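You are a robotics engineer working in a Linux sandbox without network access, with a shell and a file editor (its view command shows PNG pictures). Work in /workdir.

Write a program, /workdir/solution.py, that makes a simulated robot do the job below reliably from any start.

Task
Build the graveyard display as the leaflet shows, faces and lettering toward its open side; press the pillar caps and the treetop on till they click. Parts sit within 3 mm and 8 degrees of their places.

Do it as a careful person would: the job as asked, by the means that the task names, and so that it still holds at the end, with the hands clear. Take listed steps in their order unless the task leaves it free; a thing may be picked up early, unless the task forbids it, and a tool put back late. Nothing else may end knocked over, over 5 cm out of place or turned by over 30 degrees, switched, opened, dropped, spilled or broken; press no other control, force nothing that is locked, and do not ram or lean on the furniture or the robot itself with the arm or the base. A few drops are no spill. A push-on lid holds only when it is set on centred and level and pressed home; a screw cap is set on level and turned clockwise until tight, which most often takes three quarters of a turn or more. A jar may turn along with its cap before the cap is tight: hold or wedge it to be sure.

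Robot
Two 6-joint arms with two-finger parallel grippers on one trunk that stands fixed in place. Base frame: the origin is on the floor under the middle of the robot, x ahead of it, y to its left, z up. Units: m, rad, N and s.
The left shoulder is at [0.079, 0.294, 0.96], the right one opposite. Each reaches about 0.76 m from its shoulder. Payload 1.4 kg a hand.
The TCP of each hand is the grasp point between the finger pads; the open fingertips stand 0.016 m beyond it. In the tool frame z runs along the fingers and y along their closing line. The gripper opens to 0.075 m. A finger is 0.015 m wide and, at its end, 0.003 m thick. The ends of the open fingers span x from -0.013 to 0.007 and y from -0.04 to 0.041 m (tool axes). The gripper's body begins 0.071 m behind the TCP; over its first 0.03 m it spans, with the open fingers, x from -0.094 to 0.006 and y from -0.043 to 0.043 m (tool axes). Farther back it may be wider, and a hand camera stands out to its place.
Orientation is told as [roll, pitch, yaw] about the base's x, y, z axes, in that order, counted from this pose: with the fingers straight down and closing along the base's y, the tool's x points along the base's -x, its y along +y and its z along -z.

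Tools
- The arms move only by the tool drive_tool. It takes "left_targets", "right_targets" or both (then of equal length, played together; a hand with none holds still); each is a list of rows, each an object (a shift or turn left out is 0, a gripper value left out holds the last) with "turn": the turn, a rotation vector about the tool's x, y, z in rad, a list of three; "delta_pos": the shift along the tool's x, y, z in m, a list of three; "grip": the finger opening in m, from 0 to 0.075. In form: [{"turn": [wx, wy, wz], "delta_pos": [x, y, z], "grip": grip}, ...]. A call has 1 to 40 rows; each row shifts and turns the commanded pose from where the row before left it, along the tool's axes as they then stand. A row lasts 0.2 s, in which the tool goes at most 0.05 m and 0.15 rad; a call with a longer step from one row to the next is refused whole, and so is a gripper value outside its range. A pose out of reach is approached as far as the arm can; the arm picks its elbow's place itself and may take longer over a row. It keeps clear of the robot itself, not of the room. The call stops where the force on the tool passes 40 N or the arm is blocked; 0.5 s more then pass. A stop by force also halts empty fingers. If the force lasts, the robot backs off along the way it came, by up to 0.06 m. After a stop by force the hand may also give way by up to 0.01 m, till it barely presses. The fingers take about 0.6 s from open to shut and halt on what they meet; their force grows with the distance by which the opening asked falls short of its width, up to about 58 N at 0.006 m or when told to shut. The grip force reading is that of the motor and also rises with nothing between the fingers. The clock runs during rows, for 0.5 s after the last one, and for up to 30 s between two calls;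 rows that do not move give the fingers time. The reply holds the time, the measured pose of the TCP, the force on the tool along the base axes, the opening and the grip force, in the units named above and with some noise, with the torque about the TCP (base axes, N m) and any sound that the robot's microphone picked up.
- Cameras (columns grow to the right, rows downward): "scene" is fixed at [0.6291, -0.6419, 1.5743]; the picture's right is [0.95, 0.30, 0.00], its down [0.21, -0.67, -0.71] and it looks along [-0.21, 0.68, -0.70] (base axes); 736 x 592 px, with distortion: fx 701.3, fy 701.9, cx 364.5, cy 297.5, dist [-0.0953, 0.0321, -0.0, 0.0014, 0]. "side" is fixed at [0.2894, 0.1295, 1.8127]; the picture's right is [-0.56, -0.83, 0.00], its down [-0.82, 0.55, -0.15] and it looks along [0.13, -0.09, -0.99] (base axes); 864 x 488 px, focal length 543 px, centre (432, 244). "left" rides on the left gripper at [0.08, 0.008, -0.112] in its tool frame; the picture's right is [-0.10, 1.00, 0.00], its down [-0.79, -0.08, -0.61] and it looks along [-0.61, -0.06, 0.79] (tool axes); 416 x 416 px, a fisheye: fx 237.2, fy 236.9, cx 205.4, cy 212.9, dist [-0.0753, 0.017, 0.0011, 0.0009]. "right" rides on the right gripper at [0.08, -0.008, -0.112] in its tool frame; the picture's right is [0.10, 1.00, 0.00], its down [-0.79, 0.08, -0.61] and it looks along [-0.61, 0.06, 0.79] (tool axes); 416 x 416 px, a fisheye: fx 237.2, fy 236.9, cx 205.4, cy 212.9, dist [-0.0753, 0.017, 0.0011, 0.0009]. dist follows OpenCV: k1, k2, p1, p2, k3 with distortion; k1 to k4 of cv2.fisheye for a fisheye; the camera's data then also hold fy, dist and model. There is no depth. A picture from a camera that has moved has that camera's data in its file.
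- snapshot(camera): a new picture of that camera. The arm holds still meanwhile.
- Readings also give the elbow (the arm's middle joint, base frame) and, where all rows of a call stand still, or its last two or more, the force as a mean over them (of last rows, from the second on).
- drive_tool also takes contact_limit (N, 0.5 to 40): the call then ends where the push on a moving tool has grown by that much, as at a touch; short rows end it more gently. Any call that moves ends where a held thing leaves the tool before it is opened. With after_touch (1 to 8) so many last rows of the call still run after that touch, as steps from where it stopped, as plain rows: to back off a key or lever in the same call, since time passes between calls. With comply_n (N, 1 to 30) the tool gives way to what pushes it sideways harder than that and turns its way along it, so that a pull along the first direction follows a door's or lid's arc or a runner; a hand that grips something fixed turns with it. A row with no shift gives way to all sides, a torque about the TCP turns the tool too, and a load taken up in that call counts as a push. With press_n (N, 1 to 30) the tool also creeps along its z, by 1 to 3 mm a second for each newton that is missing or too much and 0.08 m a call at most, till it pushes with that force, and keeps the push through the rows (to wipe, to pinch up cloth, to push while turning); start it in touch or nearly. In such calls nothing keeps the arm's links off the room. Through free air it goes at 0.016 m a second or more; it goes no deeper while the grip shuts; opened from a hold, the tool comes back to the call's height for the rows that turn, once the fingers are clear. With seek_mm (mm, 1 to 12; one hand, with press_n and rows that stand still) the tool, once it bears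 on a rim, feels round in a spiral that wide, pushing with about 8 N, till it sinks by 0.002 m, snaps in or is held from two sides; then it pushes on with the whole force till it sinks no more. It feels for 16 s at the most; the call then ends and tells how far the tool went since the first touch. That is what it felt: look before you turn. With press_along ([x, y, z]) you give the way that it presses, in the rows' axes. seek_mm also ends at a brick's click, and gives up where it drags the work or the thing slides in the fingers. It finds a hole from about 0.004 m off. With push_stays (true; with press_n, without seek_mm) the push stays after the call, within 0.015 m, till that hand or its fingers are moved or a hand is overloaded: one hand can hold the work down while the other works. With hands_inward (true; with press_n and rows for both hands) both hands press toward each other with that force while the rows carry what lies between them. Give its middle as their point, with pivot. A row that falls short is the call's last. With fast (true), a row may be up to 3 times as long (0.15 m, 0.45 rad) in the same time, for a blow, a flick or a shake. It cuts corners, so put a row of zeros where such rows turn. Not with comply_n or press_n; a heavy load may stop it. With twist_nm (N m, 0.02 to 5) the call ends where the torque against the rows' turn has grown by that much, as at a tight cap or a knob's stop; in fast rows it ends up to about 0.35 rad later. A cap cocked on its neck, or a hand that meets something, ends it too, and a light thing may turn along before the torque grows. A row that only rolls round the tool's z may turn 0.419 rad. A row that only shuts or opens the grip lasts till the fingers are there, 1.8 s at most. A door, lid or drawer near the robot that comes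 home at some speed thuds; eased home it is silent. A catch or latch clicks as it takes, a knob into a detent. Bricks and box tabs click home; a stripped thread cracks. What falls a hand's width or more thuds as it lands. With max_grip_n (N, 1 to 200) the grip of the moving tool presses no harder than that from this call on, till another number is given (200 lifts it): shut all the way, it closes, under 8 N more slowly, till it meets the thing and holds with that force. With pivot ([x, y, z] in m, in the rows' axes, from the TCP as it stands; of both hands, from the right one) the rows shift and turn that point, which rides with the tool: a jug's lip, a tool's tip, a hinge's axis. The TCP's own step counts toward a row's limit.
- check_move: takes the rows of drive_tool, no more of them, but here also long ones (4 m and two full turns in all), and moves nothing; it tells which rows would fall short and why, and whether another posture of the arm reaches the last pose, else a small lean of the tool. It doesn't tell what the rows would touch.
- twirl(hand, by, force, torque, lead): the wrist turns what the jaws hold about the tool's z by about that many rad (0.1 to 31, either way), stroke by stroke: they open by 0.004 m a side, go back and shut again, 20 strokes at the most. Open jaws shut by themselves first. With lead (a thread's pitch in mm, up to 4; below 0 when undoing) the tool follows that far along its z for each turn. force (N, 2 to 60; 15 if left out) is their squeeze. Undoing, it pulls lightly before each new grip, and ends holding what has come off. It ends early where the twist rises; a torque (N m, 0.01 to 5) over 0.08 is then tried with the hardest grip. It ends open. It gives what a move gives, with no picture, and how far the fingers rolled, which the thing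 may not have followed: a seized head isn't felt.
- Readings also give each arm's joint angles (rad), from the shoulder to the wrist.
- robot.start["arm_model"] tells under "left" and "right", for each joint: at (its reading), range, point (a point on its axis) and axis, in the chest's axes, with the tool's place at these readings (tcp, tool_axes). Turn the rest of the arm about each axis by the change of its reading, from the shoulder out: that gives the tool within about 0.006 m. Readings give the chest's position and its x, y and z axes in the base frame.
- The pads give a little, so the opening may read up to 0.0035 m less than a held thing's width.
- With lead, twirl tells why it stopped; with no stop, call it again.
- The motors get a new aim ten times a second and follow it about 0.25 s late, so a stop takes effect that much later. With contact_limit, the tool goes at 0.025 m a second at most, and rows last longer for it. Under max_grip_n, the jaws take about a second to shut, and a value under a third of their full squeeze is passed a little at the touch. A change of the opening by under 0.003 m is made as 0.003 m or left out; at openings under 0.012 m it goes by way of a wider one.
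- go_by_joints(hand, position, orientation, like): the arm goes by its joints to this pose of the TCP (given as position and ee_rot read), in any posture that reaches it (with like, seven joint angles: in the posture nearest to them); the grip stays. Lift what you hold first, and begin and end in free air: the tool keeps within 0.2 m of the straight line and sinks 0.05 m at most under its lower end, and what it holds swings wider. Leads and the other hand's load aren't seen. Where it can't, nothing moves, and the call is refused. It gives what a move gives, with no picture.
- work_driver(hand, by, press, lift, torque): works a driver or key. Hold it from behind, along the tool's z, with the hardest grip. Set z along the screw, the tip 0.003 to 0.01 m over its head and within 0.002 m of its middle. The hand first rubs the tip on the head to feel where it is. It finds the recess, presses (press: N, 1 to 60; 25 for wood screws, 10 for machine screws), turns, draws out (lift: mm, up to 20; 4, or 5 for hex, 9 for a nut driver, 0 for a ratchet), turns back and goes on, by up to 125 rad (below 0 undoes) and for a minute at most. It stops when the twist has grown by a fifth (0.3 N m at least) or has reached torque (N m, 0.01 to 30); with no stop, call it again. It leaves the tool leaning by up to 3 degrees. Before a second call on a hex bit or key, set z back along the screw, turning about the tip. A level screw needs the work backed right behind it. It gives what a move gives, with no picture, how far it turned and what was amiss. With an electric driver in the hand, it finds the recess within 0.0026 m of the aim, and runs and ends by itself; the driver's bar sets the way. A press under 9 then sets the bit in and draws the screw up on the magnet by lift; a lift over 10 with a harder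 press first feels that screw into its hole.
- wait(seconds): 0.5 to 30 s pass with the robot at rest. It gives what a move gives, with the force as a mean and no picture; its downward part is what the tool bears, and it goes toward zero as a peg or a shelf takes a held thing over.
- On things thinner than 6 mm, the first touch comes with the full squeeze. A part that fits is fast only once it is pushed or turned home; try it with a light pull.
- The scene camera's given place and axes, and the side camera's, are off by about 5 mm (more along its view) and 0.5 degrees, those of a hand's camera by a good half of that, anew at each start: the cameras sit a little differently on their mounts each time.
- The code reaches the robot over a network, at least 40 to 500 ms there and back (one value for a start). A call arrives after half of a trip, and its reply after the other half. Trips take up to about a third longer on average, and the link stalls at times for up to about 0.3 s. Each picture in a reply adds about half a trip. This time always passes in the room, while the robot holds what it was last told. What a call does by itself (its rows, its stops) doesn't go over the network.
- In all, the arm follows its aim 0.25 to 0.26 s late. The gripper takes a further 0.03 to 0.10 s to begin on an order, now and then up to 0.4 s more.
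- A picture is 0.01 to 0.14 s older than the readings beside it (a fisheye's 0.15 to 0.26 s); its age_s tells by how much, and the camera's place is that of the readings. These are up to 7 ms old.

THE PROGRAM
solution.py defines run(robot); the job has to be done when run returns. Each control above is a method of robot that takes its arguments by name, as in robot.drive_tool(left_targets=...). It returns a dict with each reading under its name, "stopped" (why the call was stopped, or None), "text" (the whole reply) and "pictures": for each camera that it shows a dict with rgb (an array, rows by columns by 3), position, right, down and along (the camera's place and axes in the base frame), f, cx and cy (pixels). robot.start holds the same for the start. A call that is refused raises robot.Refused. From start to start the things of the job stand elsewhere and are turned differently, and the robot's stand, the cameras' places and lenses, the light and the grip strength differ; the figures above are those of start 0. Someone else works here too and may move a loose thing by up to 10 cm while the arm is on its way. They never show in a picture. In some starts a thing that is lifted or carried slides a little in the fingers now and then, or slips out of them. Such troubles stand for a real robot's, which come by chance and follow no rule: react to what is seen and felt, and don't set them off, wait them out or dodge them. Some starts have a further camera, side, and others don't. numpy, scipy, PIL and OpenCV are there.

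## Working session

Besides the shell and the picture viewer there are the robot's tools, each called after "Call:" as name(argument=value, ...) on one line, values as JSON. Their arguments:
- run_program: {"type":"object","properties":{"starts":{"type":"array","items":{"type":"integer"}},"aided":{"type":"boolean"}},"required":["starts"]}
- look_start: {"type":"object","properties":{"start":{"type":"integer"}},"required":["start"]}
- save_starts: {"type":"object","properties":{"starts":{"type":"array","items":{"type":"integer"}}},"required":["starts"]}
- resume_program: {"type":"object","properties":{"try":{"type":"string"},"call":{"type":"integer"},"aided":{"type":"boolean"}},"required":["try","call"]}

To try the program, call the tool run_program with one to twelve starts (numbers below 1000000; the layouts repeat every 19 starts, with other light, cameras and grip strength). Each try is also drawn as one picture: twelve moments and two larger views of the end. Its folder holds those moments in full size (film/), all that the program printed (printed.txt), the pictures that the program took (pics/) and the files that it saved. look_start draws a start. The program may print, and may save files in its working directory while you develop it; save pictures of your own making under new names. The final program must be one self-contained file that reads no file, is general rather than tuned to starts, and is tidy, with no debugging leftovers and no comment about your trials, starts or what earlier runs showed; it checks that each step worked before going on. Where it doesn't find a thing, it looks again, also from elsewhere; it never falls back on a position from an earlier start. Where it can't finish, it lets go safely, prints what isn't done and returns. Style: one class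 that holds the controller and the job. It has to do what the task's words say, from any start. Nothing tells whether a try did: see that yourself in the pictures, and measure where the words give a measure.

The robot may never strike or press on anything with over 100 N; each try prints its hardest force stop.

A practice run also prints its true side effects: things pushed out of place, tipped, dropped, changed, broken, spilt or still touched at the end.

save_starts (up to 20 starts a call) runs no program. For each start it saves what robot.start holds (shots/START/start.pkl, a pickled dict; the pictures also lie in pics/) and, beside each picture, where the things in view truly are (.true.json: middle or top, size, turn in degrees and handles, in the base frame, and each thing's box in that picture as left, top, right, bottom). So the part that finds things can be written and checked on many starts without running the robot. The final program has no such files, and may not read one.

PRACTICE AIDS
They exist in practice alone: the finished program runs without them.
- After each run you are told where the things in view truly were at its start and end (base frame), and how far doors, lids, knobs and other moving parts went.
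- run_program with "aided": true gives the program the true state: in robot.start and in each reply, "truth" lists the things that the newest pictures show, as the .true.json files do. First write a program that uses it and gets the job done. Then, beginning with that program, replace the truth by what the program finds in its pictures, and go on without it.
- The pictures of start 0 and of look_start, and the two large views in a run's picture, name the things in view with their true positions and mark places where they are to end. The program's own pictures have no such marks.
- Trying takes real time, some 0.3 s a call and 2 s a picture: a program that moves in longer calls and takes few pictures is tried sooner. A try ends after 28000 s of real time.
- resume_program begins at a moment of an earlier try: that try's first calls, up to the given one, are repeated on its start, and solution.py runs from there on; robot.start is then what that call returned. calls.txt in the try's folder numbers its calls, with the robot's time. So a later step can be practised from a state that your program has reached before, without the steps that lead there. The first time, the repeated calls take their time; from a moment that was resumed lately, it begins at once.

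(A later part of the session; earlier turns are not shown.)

```bash
cd /workdir && cat src/i_job.py src/z_run.py
```

```text
    # ------------------------------------------------------------ moving the plinth within reach

    def hardship(self, places):
        """For poses of the plinth: how hard the arms would find it to fill the open seats."""
        roots = np.array([arm.root.place[:2, 3] for arm in self.arms])
        fetching = (np.maximum(np.linalg.norm(roots - self.where(self.rack)[:2, 3], axis=1) - 0.56, 0) / 0.05) ** 2
        total = np.zeros(len(places))
        for seat in SEATS:
            if self.done(seat):
                continue
            if seat.kind.name == "fence":
                strains = [self.strain(arm, (places @ seat.place)[:, None] @ FENCE_HOLDS)[1].min(1) for arm in self.arms]
                total += np.minimum(np.min(strains + (fetching - fetching.min())[:, None], 0), 30)
            else:
                distances = np.linalg.norm((places @ seat.place)[:, None, :2, 3] - roots, axis=-1).min(1)
                total += (np.maximum(distances - (0.5 if seat.clicks else 0.54), 0) / (0.04 if seat.clicks else 0.06)) ** 2
        return total

    def better_place(self):
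        """A shift of the plinth that is worth making and the parts in its way, or None."""
        here, bench = self.where(self.plinth), self.where(self.rack)
        now = self.hardship(here[None])[0]
        if now < (12 if self.drags else 5):
            return None
        grid = np.stack(np.meshgrid(np.arange(-0.03, 0.42, 0.01), np.arange(-0.175, 0.02, 0.01), [0]), -1).reshape(-1, 3)
        shifts = (apply(bench, grid) - here[:3, 3]) * [1, 1, 0]
        places = np.array([shifted(here, shift) for shift in shifts])
        corners = (inverse(bench) @ places) @ np.array([(x * MM, y * MM, 0, 1) for x, y in CORNERS.values()]).T
        costs = self.hardship(places) + 6 * np.linalg.norm(shifts, axis=1) + (np.maximum(-0.225 - corners[:, 1].min(1), 0) / 0.015) ** 4
        shifts, costs = shifts[costs < now], costs[costs < now]
        ways = np.linspace(0, 1, 7)[:, None, None, None] * (shifts @ here[:3, :3])[:, None, :2]
        blockers = []
        for thing in self.things:
            points = thinned(apply(inverse(here) @ self.where(thing), thing.kind.points)[:, :2], 0.012)
            if thing is self.leaflet:
                points = apply(inverse(here) @ self.where(thing), np.linspace((-0.21, 0, 0), (0.21, 0, 0), 30))[:, :2]
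            if thing.lost or thing is self.plinth or thing.parent is self.plinth:
                continue
            room = np.abs(points - ways).max(-1).min(-1) - 0.084
            if thing in self.parts and thing.parent is None:
                blocking = (room.min(0) < np.minimum(0.012, room[0] - 0.002)) | (room[-1] < 0.012)
                blockers.append((thing, blocking))
                costs = costs + 0.7 * blocking
            else:
                costs = costs + np.where(room.min(0) < np.minimum(0.008, room[0] - 0.001), np.inf, 0)
        if not len(costs) or costs.min() > now - 2:
            return None
        best = costs.argmin()
        self.note("drag", shifts[best] * 1e3, now, costs[best], [thing.kind.name for thing, blocking in blockers if blocking[best]])
        return shifts[best], [thing for thing, blocking in blockers if blocking[best]]

    def drag(self, shift):
        """Slide the plinth, holding it by two free pegs or by a part that stands in a square pocket."""
        self.busy, options = self.plinth, []
        riders = [thing for thing in self.things if thing is self.plinth or thing.parent is self.plinth]
        carriers = {name for seat in SEATS if seat.name in self.seated for name in seat.on}
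        for handle in [self.plinth] + [thing for name, thing in self.seated.items() if name not in carriers
                                       and thing.kind.name in ("mound", "headstone", "pillar")]:
            grasps = grasp_table(handle.kind)
            station = self.source_station(handle, grasps)
            station.costs += self.make_station(grasps, shifted(station.place, shift)).costs
            station.checked = np.isinf(station.costs)
            for index, arm in enumerate(self.arms):
                self.check_station(station, grasps, index, np.zeros(len(grasps.costs)), self.obstacles([handle]))
                costs = np.where(station.checked[index], station.costs[index], np.inf)
                for choice in zip(*np.unravel_index(np.argsort(costs, None)[:5], costs.shape)):
                    move = make_move(arm, grasps, *choice)
                    move.thing, move.cost = handle, costs[choice]
                    postures = self.strain(arm, (shifted(station.place, shift) @ move.grasp)[None])[0]
                    if np.isfinite(move.cost) and self.room_for(arm, postures, move.opening, self.obstacles(riders))[0] > 2 * MM:
                        options.append(move)
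        if not options:
            raise RuntimeError("the plinth cannot be brought within reach")
        move = min(options, key=lambda move: move.cost)
        self.note("handle", move.thing.kind.name, move.arm.name, move.cost, move.width * 1e3)
        self.pinch(move.thing, move)
        arm, start = move.arm, self.where(move.arm)
        self.glide(arm, shifted(start, shift), 4 + int(norm(shift) / 0.008), 1, free=False)
        place = self.where(arm) @ inverse(start) @ self.where(self.plinth)
        self.reset(self.plinth, None, pose((*place[:2, 3], TABLE), rot_z(yaw_of(place))), (2, 2, 0, 0, 0, 2))
        self.release(arm, move.opening)
        self.drags += 1
        self.need_plinth(self.snapshot(arm))

    # ------------------------------------------------------------ the job

    def done(self, seat):
        thing = self.seated.get(seat.name)
        if thing and seat.name == "treetop":
            return thing.fast and norm((thing.place[:3, 3] - seat.place[:3, 3])[:2]) < 2.5 * MM
        return bool(thing)

    def locked(self, seat):
        """Whether a seat's part carries another, or is shut in by a cap."""
        return any(seat.name in other.on or other.clicks and set(other.on) & set(seat.on)
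                   for other in SEATS if other.name in self.seated and other is not seat)

    def take_stock(self):
        """Count the parts as seated that sit in their seats."""
        for seat in SEATS:
            thing = self.occupant(seat)
            if (seat.name not in self.seated and thing and self.sits(thing, seat) and all(name in self.seated for name in seat.on)
                    and (thing.fast or seat.kind.name != "cap")):
                self.attach(thing, self.plinth)
                self.seated[seat.name] = thing

    def second_opinion(self, view, thing):
        """The step from where a part on the plinth is taken to be to where one view shows it, or None if it is not there.

        What the view cannot tell is not a number."""
        known = self.covariance.copy()
        self.loosen(thing, SEAT_DOUBT)
        found, self.covariance = self.fit(view, thing), known
        if not found or found.misfit > 0.9 or found.backing < -0.1:
            return None
        camera = self.relate(self.plinth, view.arm.camera)[0]
        scaled = both(camera[:3, :3]) * (SEAT_DOUBT * UNITS)[:, None]
        left = np.diag(np.linalg.inv(np.eye(6) + scaled @ found.information @ scaled.T))
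        self.note("opinion", thing, found, np.where(left < 0.5, difference(camera @ found.place, thing.place) / UNITS, np.nan))
        return np.where(left < 0.5, difference(camera @ found.place, thing.place), np.nan)

    def audit(self):
        """Look at the display from several sides and count out the parts that most views show to be amiss."""
        seats = [seat for seat in SEATS if seat.name in self.seated]
        middles = np.array([apply(self.where(self.seated[seat.name]), seat.kind.shape.middle) for seat in seats])
        opinions = {seat.name: [] for seat in seats}
        for view in islice(self.views_of(middles + Z * 0.012, np.ones((len(seats), len(SIDES))), self.arms, 0.18), 4):
            for seat in seats:
                if not self.plinth.lost and self.in_plain_sight(view, self.seated[seat.name]):
                    opinions[seat.name].append(self.second_opinion(view, self.seated[seat.name]))
        self.doubtful = self.plinth.lost
        for seat in seats[::-1]:
            thing, steps = self.seated[seat.name], [step for step in opinions[seat.name] if step is not None]
            thing.place = nudged(thing.place, np.nanmedian(steps + [np.zeros(6)], 0))
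            self.note("placed", thing, seat, self.sits(thing, seat), len(steps), len(opinions[seat.name]))
            if thing.fast or self.locked(seat):
                continue
            if len(opinions[seat.name]) > 2 * len(steps):
                self.lose(thing)
            elif not self.sits(thing, seat):
                self.loosen(thing, SEAT_DOUBT)
                self.unseat(thing)

    def fill(self, seat, strays):
        """Make the next move toward filling a seat, if possible with a part that strays on the plinth."""
        things = [arm.held for arm in self.arms if arm.held] or strays or [
            thing for thing in self.parts if thing.kind is seat.kind and not thing.lost and thing not in self.seated.values()]
        if not things:
            raise RuntimeError(f"no {seat.kind.name} is to be found")
        if not things[0].faced and things[0].parent not in self.arms:
            self.busy = things[0]
            self.inspect(things[0])
        if things[0].faced:
            spins = FACE_SPINS[::3] if seat.name == "treetop" else FACE_SPINS[:1]
            self.carry(things, self.seat_pose(seat) @ spins, seat)
        else:
            spots = self.free_spots(things[0], self.obstacles(things))
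            self.carry(things, [pose((x, y, TABLE), rot_z(yaw * DEG)) for x, y in spots for yaw in (-110, -90, -70)])

    def step(self):
        """Do the next thing that the job needs. Tells whether there was any."""
        self.busy, self.reserved = None, []
        held = [arm.held for arm in self.arms if arm.held]
        if not self.surveyed:
            self.survey()
            return True
        if self.plinth.lost:
            self.search(self.plinth)
            return True
        self.take_stock()
        seat = next((seat for seat in SEATS if not self.done(seat)), None)
        stage = "whole" if seat is None else seat.kind.name if seat.kind.name in ("pillar", "cap") else None
        lost = [thing for thing in self.parts if thing.lost and thing.searches < (4 if seat and thing.kind is seat.kind else 2)]
        strays = [thing for thing in self.parts if not thing.lost and thing not in self.seated.values() and not held
                  and np.all(np.abs(apply(self.relate(self.plinth, thing)[0], thing.shape.middle)[:2]) < 0.09)]
        patience = len(self.seated) + sum(thing.failures for thing in self.parts)
        better = seat and self.plinth.failures < 3 + patience and self.better_place()
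        if better:
            swept = [apply(shifted(self.where(self.plinth), k * better[0]), self.plinth.shape.solids[0].corners) for k in (0, 1)]
            self.reserved = [make_obstacle(model([solid(np.vstack(swept) / MM, "grass")]), np.eye(4), 0.012)]
        if self.doubtful and self.seated:
            self.audit()
        elif held and (better or seat is None or held[0].kind is not seat.kind or held[0].setbacks > 1 and held[0].setbacks % 3 != 1):
            self.carry(held)
        elif lost and not held:
            self.search(min(lost, key=lambda thing: thing.searches))
        elif stage and stage not in self.audited and not held:
            self.audit()
            if all(self.done(other) for other in SEATS[:SEATS.index(seat) if seat else None]):
                self.audited.add(stage)
        elif seat is None:
            return False
        elif any(thing.kind is not seat.kind for thing in strays):
            self.carry([thing for thing in strays if thing.kind is not seat.kind][:1])
        elif better and better[1]:
            self.carry(better[1])
        elif better:
            self.drag(better[0])
        elif seat.name in self.seated:
            self.press_treetop(seat)
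        else:
            self.fill(seat, strays)
        return True

    def blame(self, thing):
        """Count a failure against a thing. After every second one a loose part is looked for anew."""
        thing.failures += 1
        thing.setbacks += 1
        if thing.failures % 2 == 0 and thing in self.parts and thing.parent not in self.arms and thing not in self.seated.values():
            self.lose(thing)

    def build(self):
        """Work until the display stands, or until too much has gone wrong."""
        troubles, shaken = 0, False
        for _ in range(200):
            self.note("keep", "")
            try:
                if shaken:
                    shaken = False
                    for arm in self.arms:
                        self.retreat(arm)
                if not self.step():
                    break
            except Exception as trouble:
                self.note("trouble", trouble)
                print(f"Setback: {trouble}.")
                troubles, shaken = troubles + 1, True
                if self.busy:
                    self.blame(self.busy)
                if troubles > 30:
                    break
        self.finish()

    def let_go(self, arm):
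        """Lower what the hand holds until it touches, and release it."""
        if arm.held:
            lowest = apply(self.where(arm.held), arm.held.shape.corners)[:, 2].min()
            self.glide(arm, shifted(self.where(arm), Z * (TABLE - lowest)), 12, free=False, contact_limit=8)
            self.release(arm, arm.gap + OPENING)

    def finish(self):
        """Let go, draw both hands clear and say what is not done."""
        for action, arm in product((self.let_go, self.retreat, self.park), self.arms):
            try:
                action(arm)
            except Exception as trouble:
                print(f"Setback with the {arm.name} arm: {trouble}.")
        undone = [seat.name for seat in SEATS if not self.done(seat)]
        print("Not done: " + ", ".join(undone) + "." if undone else "The graveyard display is built.")


def run(robot):
    Builder(robot).build()
```

```bash
cd /workdir && cat src/f_find.py
```

```text
    # ------------------------------------------------------------ finding things

    def survey(self):
        """Find the bench and everything on it, and learn the arms' flaws on the way."""
        for arm in self.arms:
            self.park(arm)
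        views, need = [], None
        for arm in self.arms:
            views.append(self.overview(arm))
            self.find_leaflet(views)
            cells = self.ground(0.02)
            need = np.ones(len(cells))[:, None] * np.ones(len(SIDES)) if need is None else need
            views += islice(self.views_of(cells, need, [arm]), 7)
            self.find_leaflet(views)
            self.park(arm)
        for latest in (views, views[len(views) // 2:]):
            for thing, share in self.discover(latest, False):
                if thing.parent is None and share < 0.6:
                    self.lose(thing)
        if any(thing.lost for thing in self.parts):
            self.discover(views, True)
        self.surveyed = True

    def overview(self, arm):
        """A view from high up in which the plinth and the bench are recognised."""
        for number, (bearing, tilt) in enumerate(((-40, 25), (-25, 35), (-55, 25), (-35, 10))):
            place = arm_root(arm.side)[:3, 3] + rot_z(arm.side * bearing * DEG) @ (0.32, 0, 0.02)
            self.travel(arm, pose(place, hand_turn(arm.side * (bearing + 15) * DEG, tilt * DEG)), WIDE, 3)
            view = self.snapshot(arm)
            if number == 0:
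                self.study_hand(view)
            if self.watch_plinth(view) and (not self.rack.lost or self.find_bench(view)):
                return self.observe(view, False)
        raise RuntimeError("the plinth and the bench are not in sight")

    def overlooks_plinth(self, view):
        """Whether a view should show enough of the plinth to track it."""
        expect(view, self.scene(view, self.parts + [self.plinth]))
        return self.in_sight(view, self.plinth) > 1500 and view.pose[2, 3] > TABLE + LOW_VIEW

    def watch_plinth(self, view):
        """Track the plinth in a view or, if that is from high enough, look for it anew. Tells whether the view shows it."""
        if not self.plinth.lost:
            if not self.overlooks_plinth(view):
                return False
            self.loosen(self.plinth, (0.1, 0.1, 0, 0, 0, 0.05))
            if self.track(view, self.plinth, (5, 5, 0, 0, 0, 3)):
                return True
        if view.pose[2, 3] < TABLE + HIGH_VIEW:
            return False
        dots, self.plinth.lost = self.plinth.kind.dots, True
        expect(view, self.scene(view, self.parts))
        grid = np.array([pose((x, y, TABLE)) for x in np.arange(0.24, 0.84, 0.03) for y in np.arange(-0.45, 0.5, 0.03)])
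        starts = best_of([view], dots, grid, 1) @ FACE_SPINS[:18:6]
        place = best_of([view], dots, climb([view], dots, starts, sliding(25, 15), self.chance, 30), 1)
        place = best_of([view], dots, climb([view], dots, place @ FACE_SPINS[::18], tumbling(4, 2), self.chance, 40), 1)[0]
        gain, covered, _ = support([view], dots, place[None])[:, 0]
        if gain < 0.35 * covered or covered < 2500:
            return False
        self.reset(self.plinth, None, pose((*place[:2, 3], TABLE), rot_z(yaw_of(place))), (25, 25, 0, 0, 0, 4))
        self.plinth.lost = not self.track(view, self.plinth, (5, 5, 0, 0, 0, 3))
        return not self.plinth.lost

    def find_bench(self, view):
        """Find the table with its rack and stand, on which the plinth lies."""
        expect(view, self.scene(view))
        view.explained[:] = 0.5
        middle = self.where(self.plinth)[:3, 3]
        grid = np.array([pose(middle, rot_z(yaw * DEG)) @ pose((-x, -y, 0)) for yaw in range(-170, 0, 10)
                         for x in np.arange(0, 0.45, 0.03) for y in np.arange(-0.16, 0.06, 0.03)])
        places = climb([view], LANDMARKS, best_of([view], LANDMARKS, grid, 6), sliding(15, 4), self.chance, 24)
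        place = best_of([view], LANDMARKS, places, 1)
        gain, covered, _ = support([view], LANDMARKS, place)[:, 0]
        self.note("bench", place[0, :3, 3] * 1e3, yaw_of(place[0]) / DEG, gain, covered)
        if gain < 0.1 * covered:
            return False
        self.reset(self.rack, None, place[0], (5, 5, 0, 0, 0, 1.5))
        self.reset(self.stand, None, place[0] @ STAND_ON_BENCH, (6, 6, 0, 0, 0, 2))
        return True

    def find_leaflet(self, views):
        self.recall(views, [self.leaflet])
        starts = self.where(self.rack) @ np.array([pose((x, 0.095, 0)) for x in (0.14, 0.22)])
        places = climb(views, LEAFLET_FOOT, starts, sliding(20, 2), self.chance, 20, 10)
        self.reset(self.leaflet, None, best_of(views, LEAFLET_FOOT, places, 1)[0], (3, 3, 0, 0, 0, 1))

    def recall(self, views, without=()):
        """Bring earlier views up to date with what is known now."""
        for view in views:
            view.pose = self.where(self.rack) @ view.from_rack
            expect(view, self.scene(view, without))

    def observe(self, view, with_plinth=True):
        """Learn from a view what it tells of the known things."""
        if with_plinth:
            self.watch_plinth(view)
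        for holder in (self.rack, self.stand):
            if not self.surveyed:
                self.adopt([view], self.seat_guesses([slot for slot in SLOTS if getattr(self, slot.base) is holder]))
            expect(view, self.scene(view, self.parts + [holder]))
            if self.in_sight(view, holder) > 1000:
                self.track(view, holder, (0, 0, 0, 0, 0, 0))
        self.notice_gaps(view)
        view.from_rack = self.relate(self.rack, view.arm.camera)[0]
        return view

    def ground(self, spacing):
        """A grid of points just above the table, the plinth, the rack and the stand."""
        grid = np.stack(np.meshgrid(np.arange(-0.122, 0.56, spacing), np.arange(-0.245, 0.245, spacing), [0], indexing="ij"), -1)
        points = apply(self.where(self.rack), grid.reshape(-1, 3))
        for holder in (self.plinth, self.rack, self.stand):
            body, local = holder.shape.solids[0].corners, apply(inverse(self.where(holder)), points)
            points[np.all(np.abs(local[:, :2]) < body.max(0)[:2], 1) & (not holder.lost), 2] = TABLE + body[:, 2].max()
        return points + Z * GROUND_RISE

    def views_of(self, points, need, arms, near=0.22):
        """Yield views, each from where a camera sees most of the points from the sides that are still needed."""
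        while True:
            options = [self.vantage(arm, points, need, near) for arm in arms]
            best = max(options, key=lambda option: option.worth * (1 if option.arm.parked else 1.3))
            if best.worth <= 0:
                return
            arm = best.arm
            need *= (1 - 0.85 * best.sights) * (1 - 0.4 * best.sights.max(1, keepdims=True))
            self.park(self.other(arm))
            self.travel(arm, best.tool, None if arm.held else WIDE, 3)
            yield self.observe(self.snapshot(arm))

    def vantage(self, arm, points, need, near):
        """The best of many random poses for an arm's camera."""
        count, chance = 1500, self.chance
        aims = points[chance.choice(len(points), count, p=need.sum(1) / need.sum())]
        bearings = np.arctan2(*(aims - arm.root.place[:3, 3]).T[1::-1]) + chance.normal(0, 0.9, count)
        angles = np.c_[bearings, -chance.uniform(-0.3, 0.9, count), chance.normal(0, 0.25, count)]
        tools = np.tile(np.eye(4), (count, 1, 1))
        tools[:, :3, :3] = Rotation.from_euler("ZYX", angles).as_matrix() @ DOWNWARD
        rays = np.c_[chance.uniform(-0.5, 0.5, count), chance.uniform(-0.6, -0.1, count), np.ones(count)]
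        rays *= (near * chance.uniform(0.7, 1.4, count) / np.linalg.norm(rays, axis=1))[:, None]
        tools[:, :3, 3] = aims - np.einsum("nij,nj->ni", tools[:, :3, :3], apply(arm.camera.place, rays))
        postures, strain = self.strain(arm, tools)
        lowest = TABLE + (0.095 if any(thing.lost for thing in self.things) else 0.04) + 0.05 * bool(arm.held)
        kept = np.flatnonzero((strain < 1.2) & (tools[:, 2, 3] > lowest))[:150]
        if len(kept):
            kept = kept[self.room_for(arm, postures[kept], WIDE, self.obstacles([arm.held]), False, horizon=0.03) > 0.022]
        if not len(kept):
            return Record(arm=arm, worth=0)
        blank, heights = self.blank_view(arm, np.eye(4), WIDE), self.heights([arm.held])
        blank.nearness = np.where(blank.usable, draw(arm.lens, [blank.hand], (0, 0, arm.lens.width, arm.lens.height), False)[0][0], 1e3).ravel()
        best = Record(arm=arm, worth=0)
        for tool in tools[kept]:
            camera = tool @ arm.camera.place
            _, distances, clear = glimpse(blank, apply(inverse(camera), points).T)
            ways = (camera[:3, 3] - points) / distances[:, None]
            marks = points[:, None] + ways[:, None] * np.minimum(SIGHT_STEPS, distances[:, None])[..., None]
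            clear &= np.all(heights[height_cells(marks)] < marks[..., 2], 1)
            sights = np.maximum(ways @ SIDES.T, 0) ** 3 * (clear * np.minimum(near / distances, 1) ** 2)[:, None]
            if np.sum(sights * need) > best.worth:
                best = Record(arm=arm, worth=np.sum(sights * need), tool=tool, sights=sights)
        return best

    def heights(self, without):
        """A map of how high the known things stand."""
        heights = np.zeros((HEIGHT_CELLS, HEIGHT_CELLS))
        for thing in self.things:
            if not thing.lost and thing not in without:
                points = apply(self.where(thing), thing.kind.points)
                np.maximum.at(heights, height_cells(points), points[:, 2])
        return heights

    def odd_sites(self, views, thorough):
        """Points of the ground over which the views show something that is not known: the middles of such spots, or all."""
        ground, totals = self.ground(0.003), 0
        points = np.vstack([ground, ground + Z * 0.025]) if thorough else ground
        for view in views:
            panels = [Record(shape=thing.kind.bulk, place=inverse(view.pose) @ self.where(thing))
                      for thing in self.parts if thing.kind.name == "fence" and not thing.lost]
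            barred = maximum_filter(draw(view.lens, panels, (0, 0, view.lens.width, view.lens.height), False)[1][0], 5).ravel()
            pixels, distances, clear = glimpse(view, apply(inverse(view.pose), points).T)
            vague = (barred[pixels] > 0) | (view.explained[pixels] == 0.75)
            weights = clear / np.maximum(distances, 0.2) ** 3
            totals = totals + weights * np.where(vague, [[0], [0.15]], [1 - view.explained[pixels], np.ones(len(points))])
        odd = (totals[0] > (0.6 if thorough else 0.8) * (totals[1] + 3)).reshape(1 + thorough, GROUND_COLUMNS, -1).any(0)
        odd = blurred(odd.astype(np.float32), 2.0)
        if not thorough:
            return thinned(ground[((odd == maximum_filter(odd, 5)) & (odd > 0.45)).ravel()], 0.008) - Z * GROUND_RISE
        ground, odd = ground.reshape(*odd.shape, 3)[::2, ::2].reshape(-1, 3), maximum_filter(odd, 5)[::2, ::2].ravel()
        return ground[[k for k in np.argsort(-odd)[:250] if odd[k] > 0.4]] - Z * GROUND_RISE

    def missing(self, kind):
        return [thing for thing in self.parts if thing.kind is kind and thing.lost]

    def seat_guesses(self, seats):
        """Guesses that lost parts stand in those of the seats that are free."""
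        guesses = []
        for seat in seats:
            base, kind = getattr(self, seat.base), seat.kind
            if self.missing(kind) and not base.lost and not self.occupant(seat) and all(name in self.seated for name in seat.on):
                spins = FACE_SPINS[::3] if kind.name in ("doll", "treetop") else FACE_SPINS[:1]
                guesses += [Record(kind=kind, place=self.seat_pose(seat) @ spin, weight=1.15, base=base,
                                   spreads=(0.4, 0.4, 1, 1.5, 1.5, 8 if len(spins) > 1 else 1)) for spin in spins]
        return guesses

    def occupant(self, seat):
        """The part that stands in or just over a seat, if any."""
        middle = apply(self.where(getattr(self, seat.base)), seat.place[:3, 3])
        for thing in self.parts:
            place = self.where(thing)
            if (thing.kind is seat.kind and not thing.lost and thing.parent not in self.arms
                    and norm((place[:3, 3] - middle) * [1, 1, 0.4]) < 0.008 and lean_of(place) < 30 * DEG):
                return thing
        return None

    def site_guesses(self, views, kind, sites, ups):
        """Guesses that a part of this kind rests at one of the sites with one of these sides up (None for any)."""
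        guesses, wanted = [], 4 + 3 * len(self.missing(kind))
        holders = self.obstacles([thing for thing in self.parts if thing not in self.seated.values()])
        paper = [make_obstacle(self.leaflet.shape, self.where(self.leaflet), 0.012 if kind.name == "ghost" else -0.005)]
        for up in ups:
            upright = up is kind.rests[0]
            if up is None:
                turns = Rotation.random(150, random_state=self.chance).as_matrix()
            else:
                turns = [rot_z(yaw * DEG) @ turn(least_turn(up, Z)) for yaw in np.arange(0, 360 / (kind.turns if upright else 1), 22.5)]
            places = np.array([pose(site) for site in sites])[:, None] @ np.array([resting(kind.shape, r, 0, 0, 0) for r in turns])
            gains, covered, _ = support(views, kind.dots, places.reshape(-1, 4, 4)).reshape(3, len(sites), -1)
            scores = np.maximum(gains, 0) ** 2 / (covered + 1)
            chosen = [k for k in np.argsort(-scores.max(1))[:wanted] if scores[k].max() > 0]
            if chosen:
                size = max(4, 0.2 * kind.shape.radius / MM)
                starts = places[chosen, scores[chosen].argmax(1)]
                ends = (climb(views, kind.dots, starts, tumbling(size, 14), self.chance, 40, 14) if up is None
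                        else climb(views, kind.dots, starts, sliding(size, 12), self.chance))
                spreads = (3, 3, 3, 10, 10, 10) if up is None else (2, 2, 0.1, 0.1, 0.1, 6) if upright else (2, 2, 1, 6, 6, 6)
                ends = ends[(clearance(carried(ends, kind.shape.middle[None]), np.zeros(1), holders) > -2 * MM)
                            & (clearance(carried(ends, kind.points), np.zeros(len(kind.points)), paper) > 0)]
                guesses += [Record(kind=kind, place=place, weight=0.7 if up is None else 1 if up is kind.usual else 0.8, base=None,
                                   spreads=spreads) for place in ends]
        return guesses

    def discover(self, views, thorough, any_way=False):
        """Give the lost parts the poses that account best for what the known scene leaves unexplained.

        A quick search thinks only of parts that rest as they usually do."""
        self.recall(views)
        if not self.surveyed:
            self.adopt(views, self.seat_guesses(SLOTS))
        sites, guesses = self.odd_sites(views, thorough), self.seat_guesses(SEATS + SLOTS * self.surveyed)
        for kind in KINDS.values():
            if self.missing(kind) and len(sites):
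                guesses += self.site_guesses(views, kind, sites, kind.rests + [None] * any_way if thorough else [kind.usual])
        found = self.adopt(views, guesses)
        if found and thorough and any(thing.lost for thing in self.parts):
            found += self.discover(views, thorough, any_way)
        return found

    def adopt(self, views, guesses):
        """Accept the guesses that hold up, the best first. Gives the parts found, and how plainly each shows."""
        accepted = []
        for guess in guesses:
            guess.rated, guess.score = -1, np.inf
        while guesses:
            guess = guesses.pop(int(np.argmax([guess.score for guess in guesses])))
            kind, middle = guess.kind, apply(guess.place, guess.kind.shape.middle)
            if not self.missing(kind) or sum(other is kind and norm(middle - point) < 0.008 for other, point in self.mirages) > 1:
                continue
            if guess.rated < len(accepted):
                tables = [support([view], kind.dots, JITTERS @ guess.place) for view in views]
                guess.totals = sum(table[:, table[0].argmax()] for table in tables)
                guess.rated, guess.score = len(accepted), guess.weight * guess.totals[0]
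                gain, covered, alike = guess.totals
                stocked = guess.base in (self.rack, self.stand) and not self.surveyed
                needed = 150 - min(covered, 130) if stocked else kind.vivid * max(120, 0.2 * covered)
                guesses += [guess] * bool(gain > needed and alike > 0.45 * covered)
                continue
            if guess.base is None:
                guess.place = best_turned(views, kind, guess.place, self.chance)
            thing = min(self.missing(kind), key=lambda thing: norm(self.where(thing)[:3, 3] - middle))
            self.reset(thing, guess.base, inverse(self.where(guess.base)) @ guess.place, guess.spreads)
            thing.faced = not kind.face
            self.note("found", thing, guess.totals)
            accepted.append((thing, guess.totals[0] / guess.totals[1] / kind.vivid))
            for view in views:
                expect(view, [Record(shape=kind.shape, place=inverse(view.pose) @ guess.place)], False)
                self.read_face(view, thing)
        return accepted

    def search(self, thing):
        """Look for a lost thing: first near where it was, then, and after failures with it, all over the bench."""
        thing.searches += 1
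        cells, effort = self.ground(0.02), min(thing.searches + thing.failures // 3, 4)
        distances = np.linalg.norm(cells[:, :2] - self.where(thing)[:2, 3], axis=1)
        need = np.exp(-0.5 * (distances / (0.06 * effort ** 1.5)) ** 2)[:, None] * np.ones(len(SIDES)) + 1e-4
        views = []
        for view in islice(self.views_of(cells, need, self.arms), 1 + 2 * effort):
            views.append(view)
            if not thing.lost:
                break
        if not self.plinth.lost:
            self.discover(views, True, thing.searches > 1)

    def read_face(self, view, thing):
        """Gather what a view tells of where a thing's face is."""
        if not thing.faced:
            thing.signs += np.max([face_evidence(view, thing.kind, shifted(self.where(thing), Z * rise) @ FACE_SPINS)
                                   for rise in (-2 * MM, 0, 2 * MM)], 0)

    def inspect(self, thing):
        """Look at a thing from several sides, turning its model's face to where it most likely is, until that is plain."""
        middle = apply(self.where(thing), thing.shape.middle)
        options = np.arange(0, len(FACE_SPINS), 1 if thing.kind.name == "ghost" else len(FACE_SPINS) // 2)
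        need = 0.4 + np.maximum(-SIDES @ self.where(thing)[:3, 1], 0)[None]
        for view in islice(self.views_of((middle + Z * 0.02)[None], need, self.arms, 0.17), 4):
            if self.screened(view, thing):
                continue
            self.find_again(view, thing, (6, 6, 0.3, 0.5, 0.5, 10))
            expect(view, self.scene(view))
            self.read_face(view, thing)
            best = options[blurred(np.tile(thing.signs, 3)[None], 1.0)[0, len(FACE_SPINS) + options].argmax()]
            thing.place, thing.signs = thing.place @ FACE_SPINS[best], np.roll(thing.signs, -best)
            rivals = thing.signs[options[np.abs(wrap(options, len(FACE_SPINS))) > 9]]
            self.note("signs", thing.kind.name, best * 5, thing.signs[0], rivals.max())
            if thing.signs[0] > rivals.max() + 0.35 and (len(options) == 2 or thing.signs[0] > 0.3):
                self.loosen(thing, (0.3, 0.3, 0, 0, 0, 6))
                thing.faced = self.track(view, thing, (2, 2, 0.3, 0.5, 0.5, 10))
                self.note("faced", thing.kind.name, yaw_of(self.where(thing)) / DEG)
                return

    def find_again(self, view, thing, slack):
        """Track a thing that the view must show, unless something is in the way."""
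        if thing.lost or not (self.screened(view, thing) or self.track(view, thing, slack)):
            self.mirages.append((thing.kind, apply(self.where(thing), thing.shape.middle)))
            self.lose(thing)
            raise RuntimeError(f"the {thing.kind.name} is not where it was")
```

```bash
cd /workdir && cat src/g_plan.py
```

```text
    # ------------------------------------------------------------ planning

    def obstacles(self, without=()):
        """All that an arm must keep clear of, but for the table's top and the other arm.

        The more often the task in hand has failed, the closer the hand may come; it may even brush the kit's own parts."""
        leeway = min(self.busy.failures if self.busy else 0, 5) * 0.5 * MM
        out, margin = [make_obstacle(BEAM, np.eye(4), 0.01 - 4 * leeway)], max(5 * MM - 6 * leeway, 0)
        if not self.rack.lost:
            out.append(make_obstacle(FURNITURE, self.where(self.rack), margin))
        return out + [make_obstacle(thing.kind.bulk, self.where(thing), margin if thing is self.leaflet else -leeway)
                      for thing in self.things if thing not in without and not thing.lost]

    def other(self, arm):
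        return self.arms[arm is self.arms[0]]

    def arm_obstacle(self, arm, posture, gap, margin):
        middles, radii = self.arm_balls(arm, posture[None], gap, False)
        corners = middles[:, 0].T[:, None] + radii[:, None, None] * np.vstack([np.eye(3), -np.eye(3)])
        return make_obstacle(model([solid(corners.reshape(-1, 3) / MM, "hand")]), np.eye(4), margin)

    @staticmethod
    def posture(arm):
        return arm.angles + flaw_table(arm.side, arm.angles, arm.way) @ arm.flaws

    @staticmethod
    def arm_balls(arm, postures, gap, fine, load=None):
        frames = arm.root.place @ arm_frames(arm.side, postures)
        groups = LINK_BALLS + [(6, hand_balls([arm.side], gap, fine))]
        if load is not None:
            groups.append((6, np.c_[load, np.zeros(len(load))]))
        return (np.concatenate([carried(frames[:, link], balls) for link, balls in groups], 2),
                np.concatenate([balls[:, 3] for _, balls in groups]).astype(np.float32))

    def room_for(self, arm, postures, gap, obstacles, fine=True, load=None, horizon=0.012):
        """The room that the arm has in each posture. The fingertips may come closer to the table than to things."""
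        middles, radii = self.arm_balls(arm, postures, gap, fine, load)
        heights = middles[2] - radii - TABLE
        over_table = np.where((radii > 0) | (not fine), heights, np.minimum(3 * heights + MM, heights + 6 * MM)).min(1)
        from_root = (np.hypot(*(middles[:2, :, 13:] - arm.root.place[:2, 3, None, None])) - radii[13:] - 0.085).min(1)
        return np.min([over_table, from_root, clearance(middles, radii + WRIST_SWAY * fine * (radii > 0.03), obstacles, horizon)], 0)

    @staticmethod
    def strain(arm, tools):
        """Postures for tool poses, and a cost that grows without bound toward the ends of the arm's range."""
        postures, spare = solve_arm(arm.side, inverse(arm.root.place) @ tools)
        margin = np.minimum(postures - JOINT_LOW - np.maximum(arm.flaws[6:12], 0),
                            JOINT_HIGH - postures + np.minimum(arm.flaws[6:12], 0)).min(-1)
        with np.errstate(divide="ignore"):
            slack = np.maximum(spare - 0.3 * MM, 0)
            return postures, 0.05 / np.maximum(margin - 0.03, 0) + 0.08 / np.sqrt(slack) + (7 * MM / (slack + MM)) ** 2

    def stance(self, thing):
        """The pose by which a thing is taken: a panel that leans in the rack counts as upright under its top."""
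        place = self.where(thing)
        return turned_about(place, apply(place, Z * 0.039), least_turn(place[:3, 2], Z)) if thing.parent is self.rack else place

    def grasps_for(self, thing):
        grasps, arm = grasp_table(thing.kind), thing.parent
        return with_hold(grasps, inverse(thing.place), arm.gap + MM, arm.pinch) if arm in self.arms else grasps

    def odd_grasps(self, thing):
        """The usual pinches, and more that are made up from random attitudes in which the hand gets to the thing."""
        place, chance, count, kind, usual = self.stance(thing), self.chance, 20000, thing.kind, grasp_table(thing.kind)
        families = [([tool] * 2, width, spot) for tool, width, spot in zip(usual.tools[:, 0], usual.widths, usual.spots)]
        obstacles, tools = self.obstacles([thing]), np.tile(np.eye(4), (count, 1, 1))
        pinches = list(product(kind.pinches, pad_spots(kind)[::2]))
        for arm, level in product(self.arms, (False, True)):
            outward = place[:3, 3] - arm.root.place[:3, 3]
            if level:
                angles = chance.normal((0, -1.28, 0), (0.2, 0.08, 0.15), (count, 3))
            else:
                angles = np.c_[chance.normal(size=count) * chance.choice([0.3, 1.3], count), -chance.uniform(-0.3, 1.5, count),
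                               chance.uniform(-2, 2, count) * chance.choice([0.3, 1], count)]
            angles[:, 0] += np.arctan2(outward[1], outward[0])
            tools[:, :3, :3] = place[:3, :3].T @ Rotation.from_euler("ZYZ", angles).as_matrix() @ DOWNWARD
            for (middle, yaw, width), spot in product(kind.tips, [PAD_EDGE]) if level else pinches:
                middle, gaps = np.multiply(middle, MM), np.full(count, width * MM + OPENING)
                tools[:, :3, 3] = middle - tools[:, :3, :3] @ spot
                lines = settled_lines(kind, yaw, tools[:, :3, 1])
                postures, strain = self.strain(arm, place @ tools)
                kept = np.flatnonzero((np.sum(lines * tools[:, :3, 1], 1) > np.cos((14 if kind.rights or level else 38) * DEG))
                                      & ((tools[:, 2, 0] < -0.85) | (not level)) & (strain < 30)
                                      & (lowest_of_hand(place @ tools, gaps) > TABLE))[:700]
                if len(kept):
                    for k in kept[self.room_for(arm, postures[kept], gaps[0], obstacles, False) > MM][:400 // len(kind.pinches)]:
                        settled = turned_about(tools[k], middle, least_turn(tools[k, :3, 1], lines[k]))
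                        families.append(([settled, tools[k].copy()], width * MM, spot))
        return make_grasps(kind, families)

    def make_station(self, grasps, place, care=1.0, extra=0.0, source=False, seat=None):
        """A pose at which a thing is taken up or put down, with hopeful costs of all grasps of both arms there."""
        tools = place @ grasps.tools
        slant = np.abs((place @ grasps.held)[..., 2, 1]) * ~(source & (grasps.widths[:, None] < 5 * MM))
        hopeful = (slant < (0.3 if seat and not source else 0.65)) & (tools[..., 2, 2] < -0.15) & (source | ~grasps.leaning)
        tools = tools[hopeful]
        shared = ((grasps.costs + extra + 12 * slant)[hopeful] + care * 2.5 * (1 + tools[:, 2, 2])
                  + np.where(lowest_of_hand(tools, grasps.openings[hopeful]) < TABLE, np.inf, 0))
        if seat and not source:
            shared += 5 * (tools[:, 2] @ CAMERA_MOUNTS[1][:, 3] + seat.depth + 0.007 < TABLE + LOW_VIEW)
        if seat and seat.name == "treetop" and not source:
            shared += 5 * (np.linalg.norm(tools[:, :2] @ CAMERA_MOUNTS[1][:, 3] - place[:2, 3], axis=1) < 0.025)
        if seat and seat.kind.name == "cap" and not source:
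            overhang = np.linalg.norm(tools[:, :2] @ (-0.044, 0, -0.24, 1) - place[:2, 3], axis=1)
            shared += np.where(overhang < 0.08, (overhang / 0.06) ** 4, np.inf)
        costs = np.full((2,) + hopeful.shape, np.inf, np.float32)
        for row, arm in zip(costs, self.arms):
            row[hopeful] = shared + care * self.strain(arm, tools)[1]
        return Record(place=place, costs=costs, checked=np.isinf(costs), best=costs.min(2), settles=None, seat=seat,
                      rise=max(STAND_OFF, seat.depth + HOVER) if seat else STAND_OFF)

    def source_station(self, thing, grasps):
        """The station at which a thing is now. After failures chance has a say in the grasp."""
        seat = next((seat for seat in SEATS if seat.kind is thing.kind and self.occupant(seat) is thing), None)
        whims = self.chance.exponential(0.6 * thing.failures, (len(grasps.costs), 1))
        station = self.make_station(grasps, self.stance(thing), 0.5, whims, True, seat)
        for index, arm in enumerate(self.arms):
            if arm.held is thing:
                station.costs[:], station.checked[:] = np.inf, True
                station.costs[index, 0, 0] = 0
                station.best = station.costs.min(2)
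        return station

    def check_station(self, station, grasps, index, beyond, obstacles):
        """Replace the most promising hopeful costs of one arm at a station by true ones."""
        arm = self.arms[index]
        promise = np.where(station.checked[index], np.inf, station.costs[index] + beyond[:, None]).ravel()
        chosen = np.argsort(promise)[:40]
        families, variants = np.unravel_index(chosen[np.isfinite(promise[chosen])], grasps.costs.shape)
        for opening in np.unique(grasps.openings[families, variants]):
            at = tuple(k[grasps.openings[families, variants] == opening] for k in (families, variants))
            ways = approaches(station.place @ grasps.tools[at], station.rise)
            postures, strain = self.strain(arm, ways)
            room = self.room_for(arm, postures.reshape(-1, 6), opening, obstacles).reshape(len(ways), -1).min(0)
            with np.errstate(divide="ignore"):
                station.costs[index][at] += 3 * MM / np.maximum(room - 0.7 * MM, 0) - 0.26 + 0.2 * (strain.max(0) - strain[0])
            station.checked[index][at] = True
        station.best = station.costs.min(2)

    def free_spots(self, thing, obstacles):
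        """Roomy spots on the table: one near each arm and one between them."""
        grid = np.stack(np.meshgrid(np.arange(-0.08, 0.48, 0.01), np.arange(-0.205, 0.05, 0.01), [0.008]), -1)
        points = apply(self.where(self.rack), grid.reshape(-1, 3))
        room = clearance(points.T[..., None], np.zeros(1), obstacles + self.reserved, 0.07) - thing.shape.radius
        spots = []
        for wish in ((0.42, 0.2), (0.42, -0.2), (0.38, 0.0)):
            score = np.where(room > 0.008, room - 0.2 * np.linalg.norm(points[:, :2] - wish, axis=1), -np.inf)
            for spot in spots:
                score[np.linalg.norm(points[:, :2] - spot, axis=1) < 0.05] = -np.inf
            if np.isfinite(score.max()):
                spots.append(points[score.argmax(), :2])
        return spots

    def fence_stopovers(self, thing, grasps, obstacles):
        """Free slots of the rack and, for a fence that lies, the table and ledges where the fingers get at both its faces."""
        places = [(self.seat_pose(slot), slot) for slot in SLOTS if slot.kind is thing.kind and not self.occupant(slot)]
        if lean_of(self.where(thing)) > 20 * DEG:
            lying = [self.where(holder) @ ledge for holder in (self.rack, self.stand) for ledge in ledges(holder.shape)]
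            lying += [resting(thing.shape, rot_z(yaw * DEG) @ rot_x(90 * DEG), x, y)
                      for x, y in self.free_spots(thing, obstacles) for yaw in range(0, 360, 45)]
            room = clearance(carried(pose(Z * 5 * MM) @ lying, thing.kind.points), np.zeros(len(thing.kind.points)), obstacles)
            places += [(place, None) for place, free in zip(lying, room > 2 * MM) if free]
        stations = [self.make_station(grasps, place, 1.0 if slot else 0.5, seat=slot) for place, slot in places]
        for station in stations:
            station.settles = self.make_station(grasps, station.place, 0.5, source=True, seat=station.seat)
        return stations

    def stopovers(self, thing, grasps, obstacles):
        """Stations where the thing can be set down and taken anew."""
        kind, stations = thing.kind, []
        if kind.name == "fence":
            return self.fence_stopovers(thing, grasps, obstacles)
        now, held = self.where(thing)[2, :3], thing.parent in self.arms
        ups = [Z] + (kind.rests[1:] if held or now[2] < -0.5 else [now] if now[2] < 0.9 else [])
        for x, y in self.free_spots(thing, obstacles):
            for up in ups:
                for yaw in np.arange(0, 360 / kind.turns if up is Z else 360, 30) * DEG:
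                    place = resting(thing.shape, rot_z(yaw) @ turn(least_turn(up, Z)), x, y)
                    stations.append(self.make_station(grasps, place, 0.5, 3.0 * (kind.name == "cross") if up is Z else 0.5))
                if up is Z and now[2] < 0.5 and kind.rights:
                    upright = stations[-1]
                    for yaw in np.arange(0, 360, 30) * DEG:
                        for lean in np.array([X, Y][:1 if kind.turns == ROUND else 2]) * kind.rights * DEG:
                            stations.append(self.make_station(grasps, resting(thing.shape, rot_z(yaw) @ turn(lean), x, y), 0.5, 1.0))
                            stations[-1].settles = upright
        return stations

    def plan(self, things, goals=None, seat=None, ignored=()):
        """The first move of the cheapest way to bring one of the things to a goal pose or else to any free spot."""
        moves = []
        for indirect, odd, enough in ((False, False, 7), (True, False, 14), (True, True, 0)):
            for thing in things:
                if odd and thing.parent in self.arms:
                    continue
                grasps = self.odd_grasps(thing) if odd else self.grasps_for(thing)
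                stops = self.stopovers(thing, grasps, self.obstacles([thing])) if indirect or goals is None else []
                ends = stops if goals is None else [self.make_station(grasps, goal, seat=seat) for goal in goals]
                move = ends and self.cheapest(grasps, self.source_station(thing, grasps), stops * indirect, ends,
                                              self.obstacles([thing, *ignored]))
                if move:
                    move.thing = thing
                    moves.append(move)
            if min((move.cost for move in moves), default=np.inf) < enough + 7 * (goals is None):
                break
        return min(moves, key=lambda move: move.cost, default=None)

    def make_room(self, things, goals, seat):
        """A move that takes a loose part out of the way of the hand that is to fetch one of the things."""
        ends = np.array([self.where(things[0])] + ([self.seat_pose(seat)] if seat else []))[:, :3, 3]
        loose = [thing for thing in self.parts if not thing.lost and thing not in [*things, *self.seated.values()]]
        loose.sort(key=lambda thing: np.linalg.norm(ends - self.where(thing)[:3, 3], axis=1).min())
        for count in (1, 2, 4, 8):
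            move = self.plan(things, goals, seat, loose[:count])
            if move:
                postures = self.strain(move.arm, approaches(np.array([self.stance(move.thing) @ move.grasp, move.tool]), move.lift))[0]
                blockers = [thing for thing in loose[:count] if self.room_for(move.arm, postures.reshape(-1, 6), move.opening, [
                    make_obstacle(thing.kind.bulk, self.where(thing))]).min() < 2 * MM]
                self.reserved += [self.arm_obstacle(move.arm, posture, move.opening, 0.01) for posture in postures[0]]
                return self.plan(blockers) if blockers else move
        return None

    def any_way_down(self, thing):
        """A move that lays a held thing on the table in whatever attitude leaves it least far to fall."""
        arm, obstacles, count, moves = thing.parent, self.obstacles([thing]), 6000, []
        tools, gaps = np.tile(np.eye(4), (count, 1, 1)), np.full(count, arm.gap + OPENING)
        tools[:, :3, :3] = Rotation.random(count, random_state=self.chance).as_matrix()
        places = tools @ thing.place
        lowest = np.minimum((places[:, 2, :3] @ thing.shape.corners.T).min(1) + places[:, 2, 3], lowest_of_hand(tools, gaps) - 2 * MM)
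        middles = places[:, :3] @ np.r_[thing.shape.middle, 1]
        for x, y in self.free_spots(thing, obstacles):
            tools[:, :3, 3] = np.c_[x - middles[:, 0], y - middles[:, 1], TABLE - lowest]
            postures, strain = self.strain(arm, approaches(tools, STAND_OFF))
            costs = strain.max(0) + 200 * (middles[:, 2] - lowest) + 2 * tools[:, 2, 2]
            for k in np.argsort(costs)[:30]:
                if np.isfinite(costs[k]) and self.room_for(arm, postures[:, k], gaps[0], obstacles).min() > 2 * MM:
                    moves.append(Record(arm=arm, thing=thing, cost=costs[k], seat=None, tool=tools[k].copy(), width=arm.gap,
                                        held=inverse(thing.place)))
        return min(moves, key=lambda move: move.cost, default=None)

    def raking(self, thing):
        """A move that slides a lying panel nearer, or into the open, with the shut fingertips hooked behind one of its edges."""
        place, obstacles, chance, count, moves = self.where(thing), self.obstacles([thing]), self.chance, 600, []
        points, middle = apply(place, thing.kind.points), apply(place, thing.shape.middle)
        own, tools = [make_obstacle(thing.kind.bulk, place)], np.tile(np.eye(4), (count, 1, 1))
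        for arm, edge in product(self.arms, np.array([(62.5, 0, 0), (-62.5, 0, 0), (0, 0, 22), (0, 0, -22)]) * MM):
            outward, spoke = (middle - arm.root.place[:3, 3]) * [1, 1, 0], place[:3, :3] @ edge
            shift = -RAKE * spoke * [1, 1, 0] / max(norm(spoke[:2]), MM)
            angles = chance.uniform((-0.8, -1.1, -np.pi), (0.8, 0, np.pi), (count, 3)) + X * np.arctan2(outward[1], outward[0])
            tools[:, :3, :3] = Rotation.from_euler("ZYZ", angles).as_matrix() @ DOWNWARD
            tools[:, :3, 3] = middle + spoke - 8 * MM * shift / RAKE - tools[:, :3, :3] @ FINGERTIPS
            tools[:, 2, 3] += np.abs(tools[:, 2, :2]) @ (5.5 * MM, 2.7 * MM) - MM
            postures, strain = self.strain(arm, np.concatenate([approaches(tools, STAND_OFF), [pose(shift + Z * 2 * MM) @ tools]]))
            blocked = -clearance((points + Z * 2 * MM + np.outer([0.3, 1], shift)[:, None]).transpose(2, 0, 1), np.zeros(len(points)),
                                 obstacles, 0.005).sum()
            costs = 0.3 * strain.max(0) + 60 * norm(outward + shift) + 300 * blocked + chance.exponential(0.2 * thing.failures)
            costs[lowest_of_hand(tools, np.zeros(count)) < TABLE] = np.inf
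            for k in np.argsort(costs)[:100]:
                if np.isfinite(costs[k]) and self.room_for(arm, postures[:1, k], 0, own)[0] > 1.5 * MM:
                    if self.room_for(arm, postures[:, k], 0, obstacles).min() > 0.5 * MM:
                        moves.append(Record(arm=arm, grasp=inverse(place) @ shifted(tools[k], Z * 4 * MM), opening=0, shift=shift,
                                            cost=costs[k]))
                        break
        return min(moves, key=lambda move: move.cost, default=None)

    def cheapest(self, grasps, source, stops, ends, obstacles):
        for _ in range(60):
            layers = [(ends, np.zeros(len(ends)))]
            onward = [np.min([end.best for end in ends], 0)]
            for _ in range(3 if stops else 0):
                layers.append((stops, np.array([((stop.settles or stop).best + onward[-1]).min() + 2 for stop in stops])))
                onward.append(np.min([stop.best + value for stop, value in zip(*layers[-1])], 0))
            totals = [(source.best + cost).min() for cost in onward]
            if not np.isfinite(min(totals)):
                return None
            station, moves, sure = source, [], True
            for level in range(int(np.argmin(totals)), -1, -1):
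                index, family = np.unravel_index((station.best + onward[level]).argmin(), station.best.shape)
                stations, values = layers[level]
                target = stations[np.argmin([other.best[index, family] for other in stations] + values)]
                taking, putting = (s.costs[index, family].argmin() for s in (station, target))
                move = make_move(self.arms[index], grasps, family, taking)
                move.cost, move.lift, move.seat = min(totals), station.rise, target.seat
                move.tool = target.place @ grasps.tools[family, putting]
                moves.append(move)
                for one, variant, beyond in ((station, taking, onward[level]), (target, putting, station.best)):
                    if not one.checked[index, family, variant]:
                        sure = False
                        self.check_station(one, grasps, index, beyond[index], obstacles)
                station = target.settles or target
            if sure:
                return moves[0]
        return None

    def waypoints(self, arm, ends):
        """Random postures to pass through between two others, with the hand drawn back, up and in."""
        share, lift, fold = self.chance.random((3, 130, 1))
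        nodes = ends[0] + np.clip(2 * share - 0.5, 0, 1) * (ends[1] - ends[0])
        tools = arm_frames(arm.side, nodes[:60])[:, 6]
        inward = -tools[:, :3, 3] * [1, 1, 0] / np.linalg.norm(tools[:, :2, 3], axis=1, keepdims=True)
        back, rise, drawn = self.chance.random((3, 60, 1)) ** 2
        tools[:, :3, 3] += 0.14 * rise * Z + 0.16 * drawn * inward - 0.06 * back * tools[:, :3, 2]
        nodes += lift ** 2 * [0, -0.9, 0, 0, 0, 0] + (1.3 * fold - 0.3) * lift * [0, -0.4, 0.9, -0.6, 0, 0]
        nodes[:60] = solve_arm(arm.side, tools)[0]
        nodes[100:] += self.chance.normal(size=(30, 6)) * [0.2, 0.1, 0.1, 0.3, 0.3, 0.4]
        return np.clip(nodes, JOINT_LOW + 0.12, JOINT_HIGH - 0.12)

    def route(self, arm, goal, gap, strictness):
        """Postures that lead to the goal posture clear of everything, or None."""
        ends, other = np.array([self.posture(arm), goal]), self.other(arm)
        obstacles = self.obstacles([arm.held]) + [self.arm_obstacle(other, self.posture(other), other.gap, 0.03)]
        load = apply(arm.held.place, arm.held.kind.points) if arm.held else None
        weights = np.array([0.5, 0.5, 0.4, 0.25, 0.2, 0.08])

        def room_at(postures, late):
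            """The room in each posture, with the fingers as they are now or, late on the way, as they are to be."""
            room = np.zeros(len(postures))
            for chosen, width in ((~late, arm.gap), (late, gap)):
                if chosen.any():
                    room[chosen] = self.room_for(arm, postures[chosen], width, obstacles, False, load, 0.03)
            return room

        def lack(postures):
            """How much of the wanted room each posture lacks; no end of it where there is too little."""
            distances = np.linalg.norm((postures[:, None] - ends) * weights, axis=-1)
            wanted = np.minimum(0.028, (at_ends + 0.35 * distances).min(1))
            room = room_at(postures, distances[:, 1] < distances[:, 0])
            return np.where(room < np.minimum(strictness * wanted, wanted) - 2.5 * MM, 100, np.maximum(wanted - room, 0))

        at_ends = room_at(ends, np.array([False, True]))
        nodes = self.waypoints(arm, ends)
        nodes = np.vstack([ends, nodes[lack(nodes) < 0.03 * (1 - strictness)]])
        lengths = np.linalg.norm((nodes[:, None] - nodes) * weights, axis=-1)
        costs, unchecked = lengths + 0.04, np.ones(lengths.shape, bool)
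        for tries in range(100):
            total, before = shortest_path(costs + 0.01 * tries * unchecked, indices=1, return_predecessors=True)
            if total[0] > 100:
                return None
            path = [0]
            while path[-1] != 1:
                path.append(before[path[-1]])
            legs = [leg for leg in zip(path, path[1:]) if unchecked[leg]]
            if not legs:
                return nodes[path]
            for a, b in legs:
                postures = np.linspace(nodes[a], nodes[b], int(lengths[a, b] / 0.012) + 2)
                costs[a, b] = costs[b, a] = costs[a, b] + 15 * lack(postures).max()
                unchecked[a, b] = unchecked[b, a] = False
        return None
```

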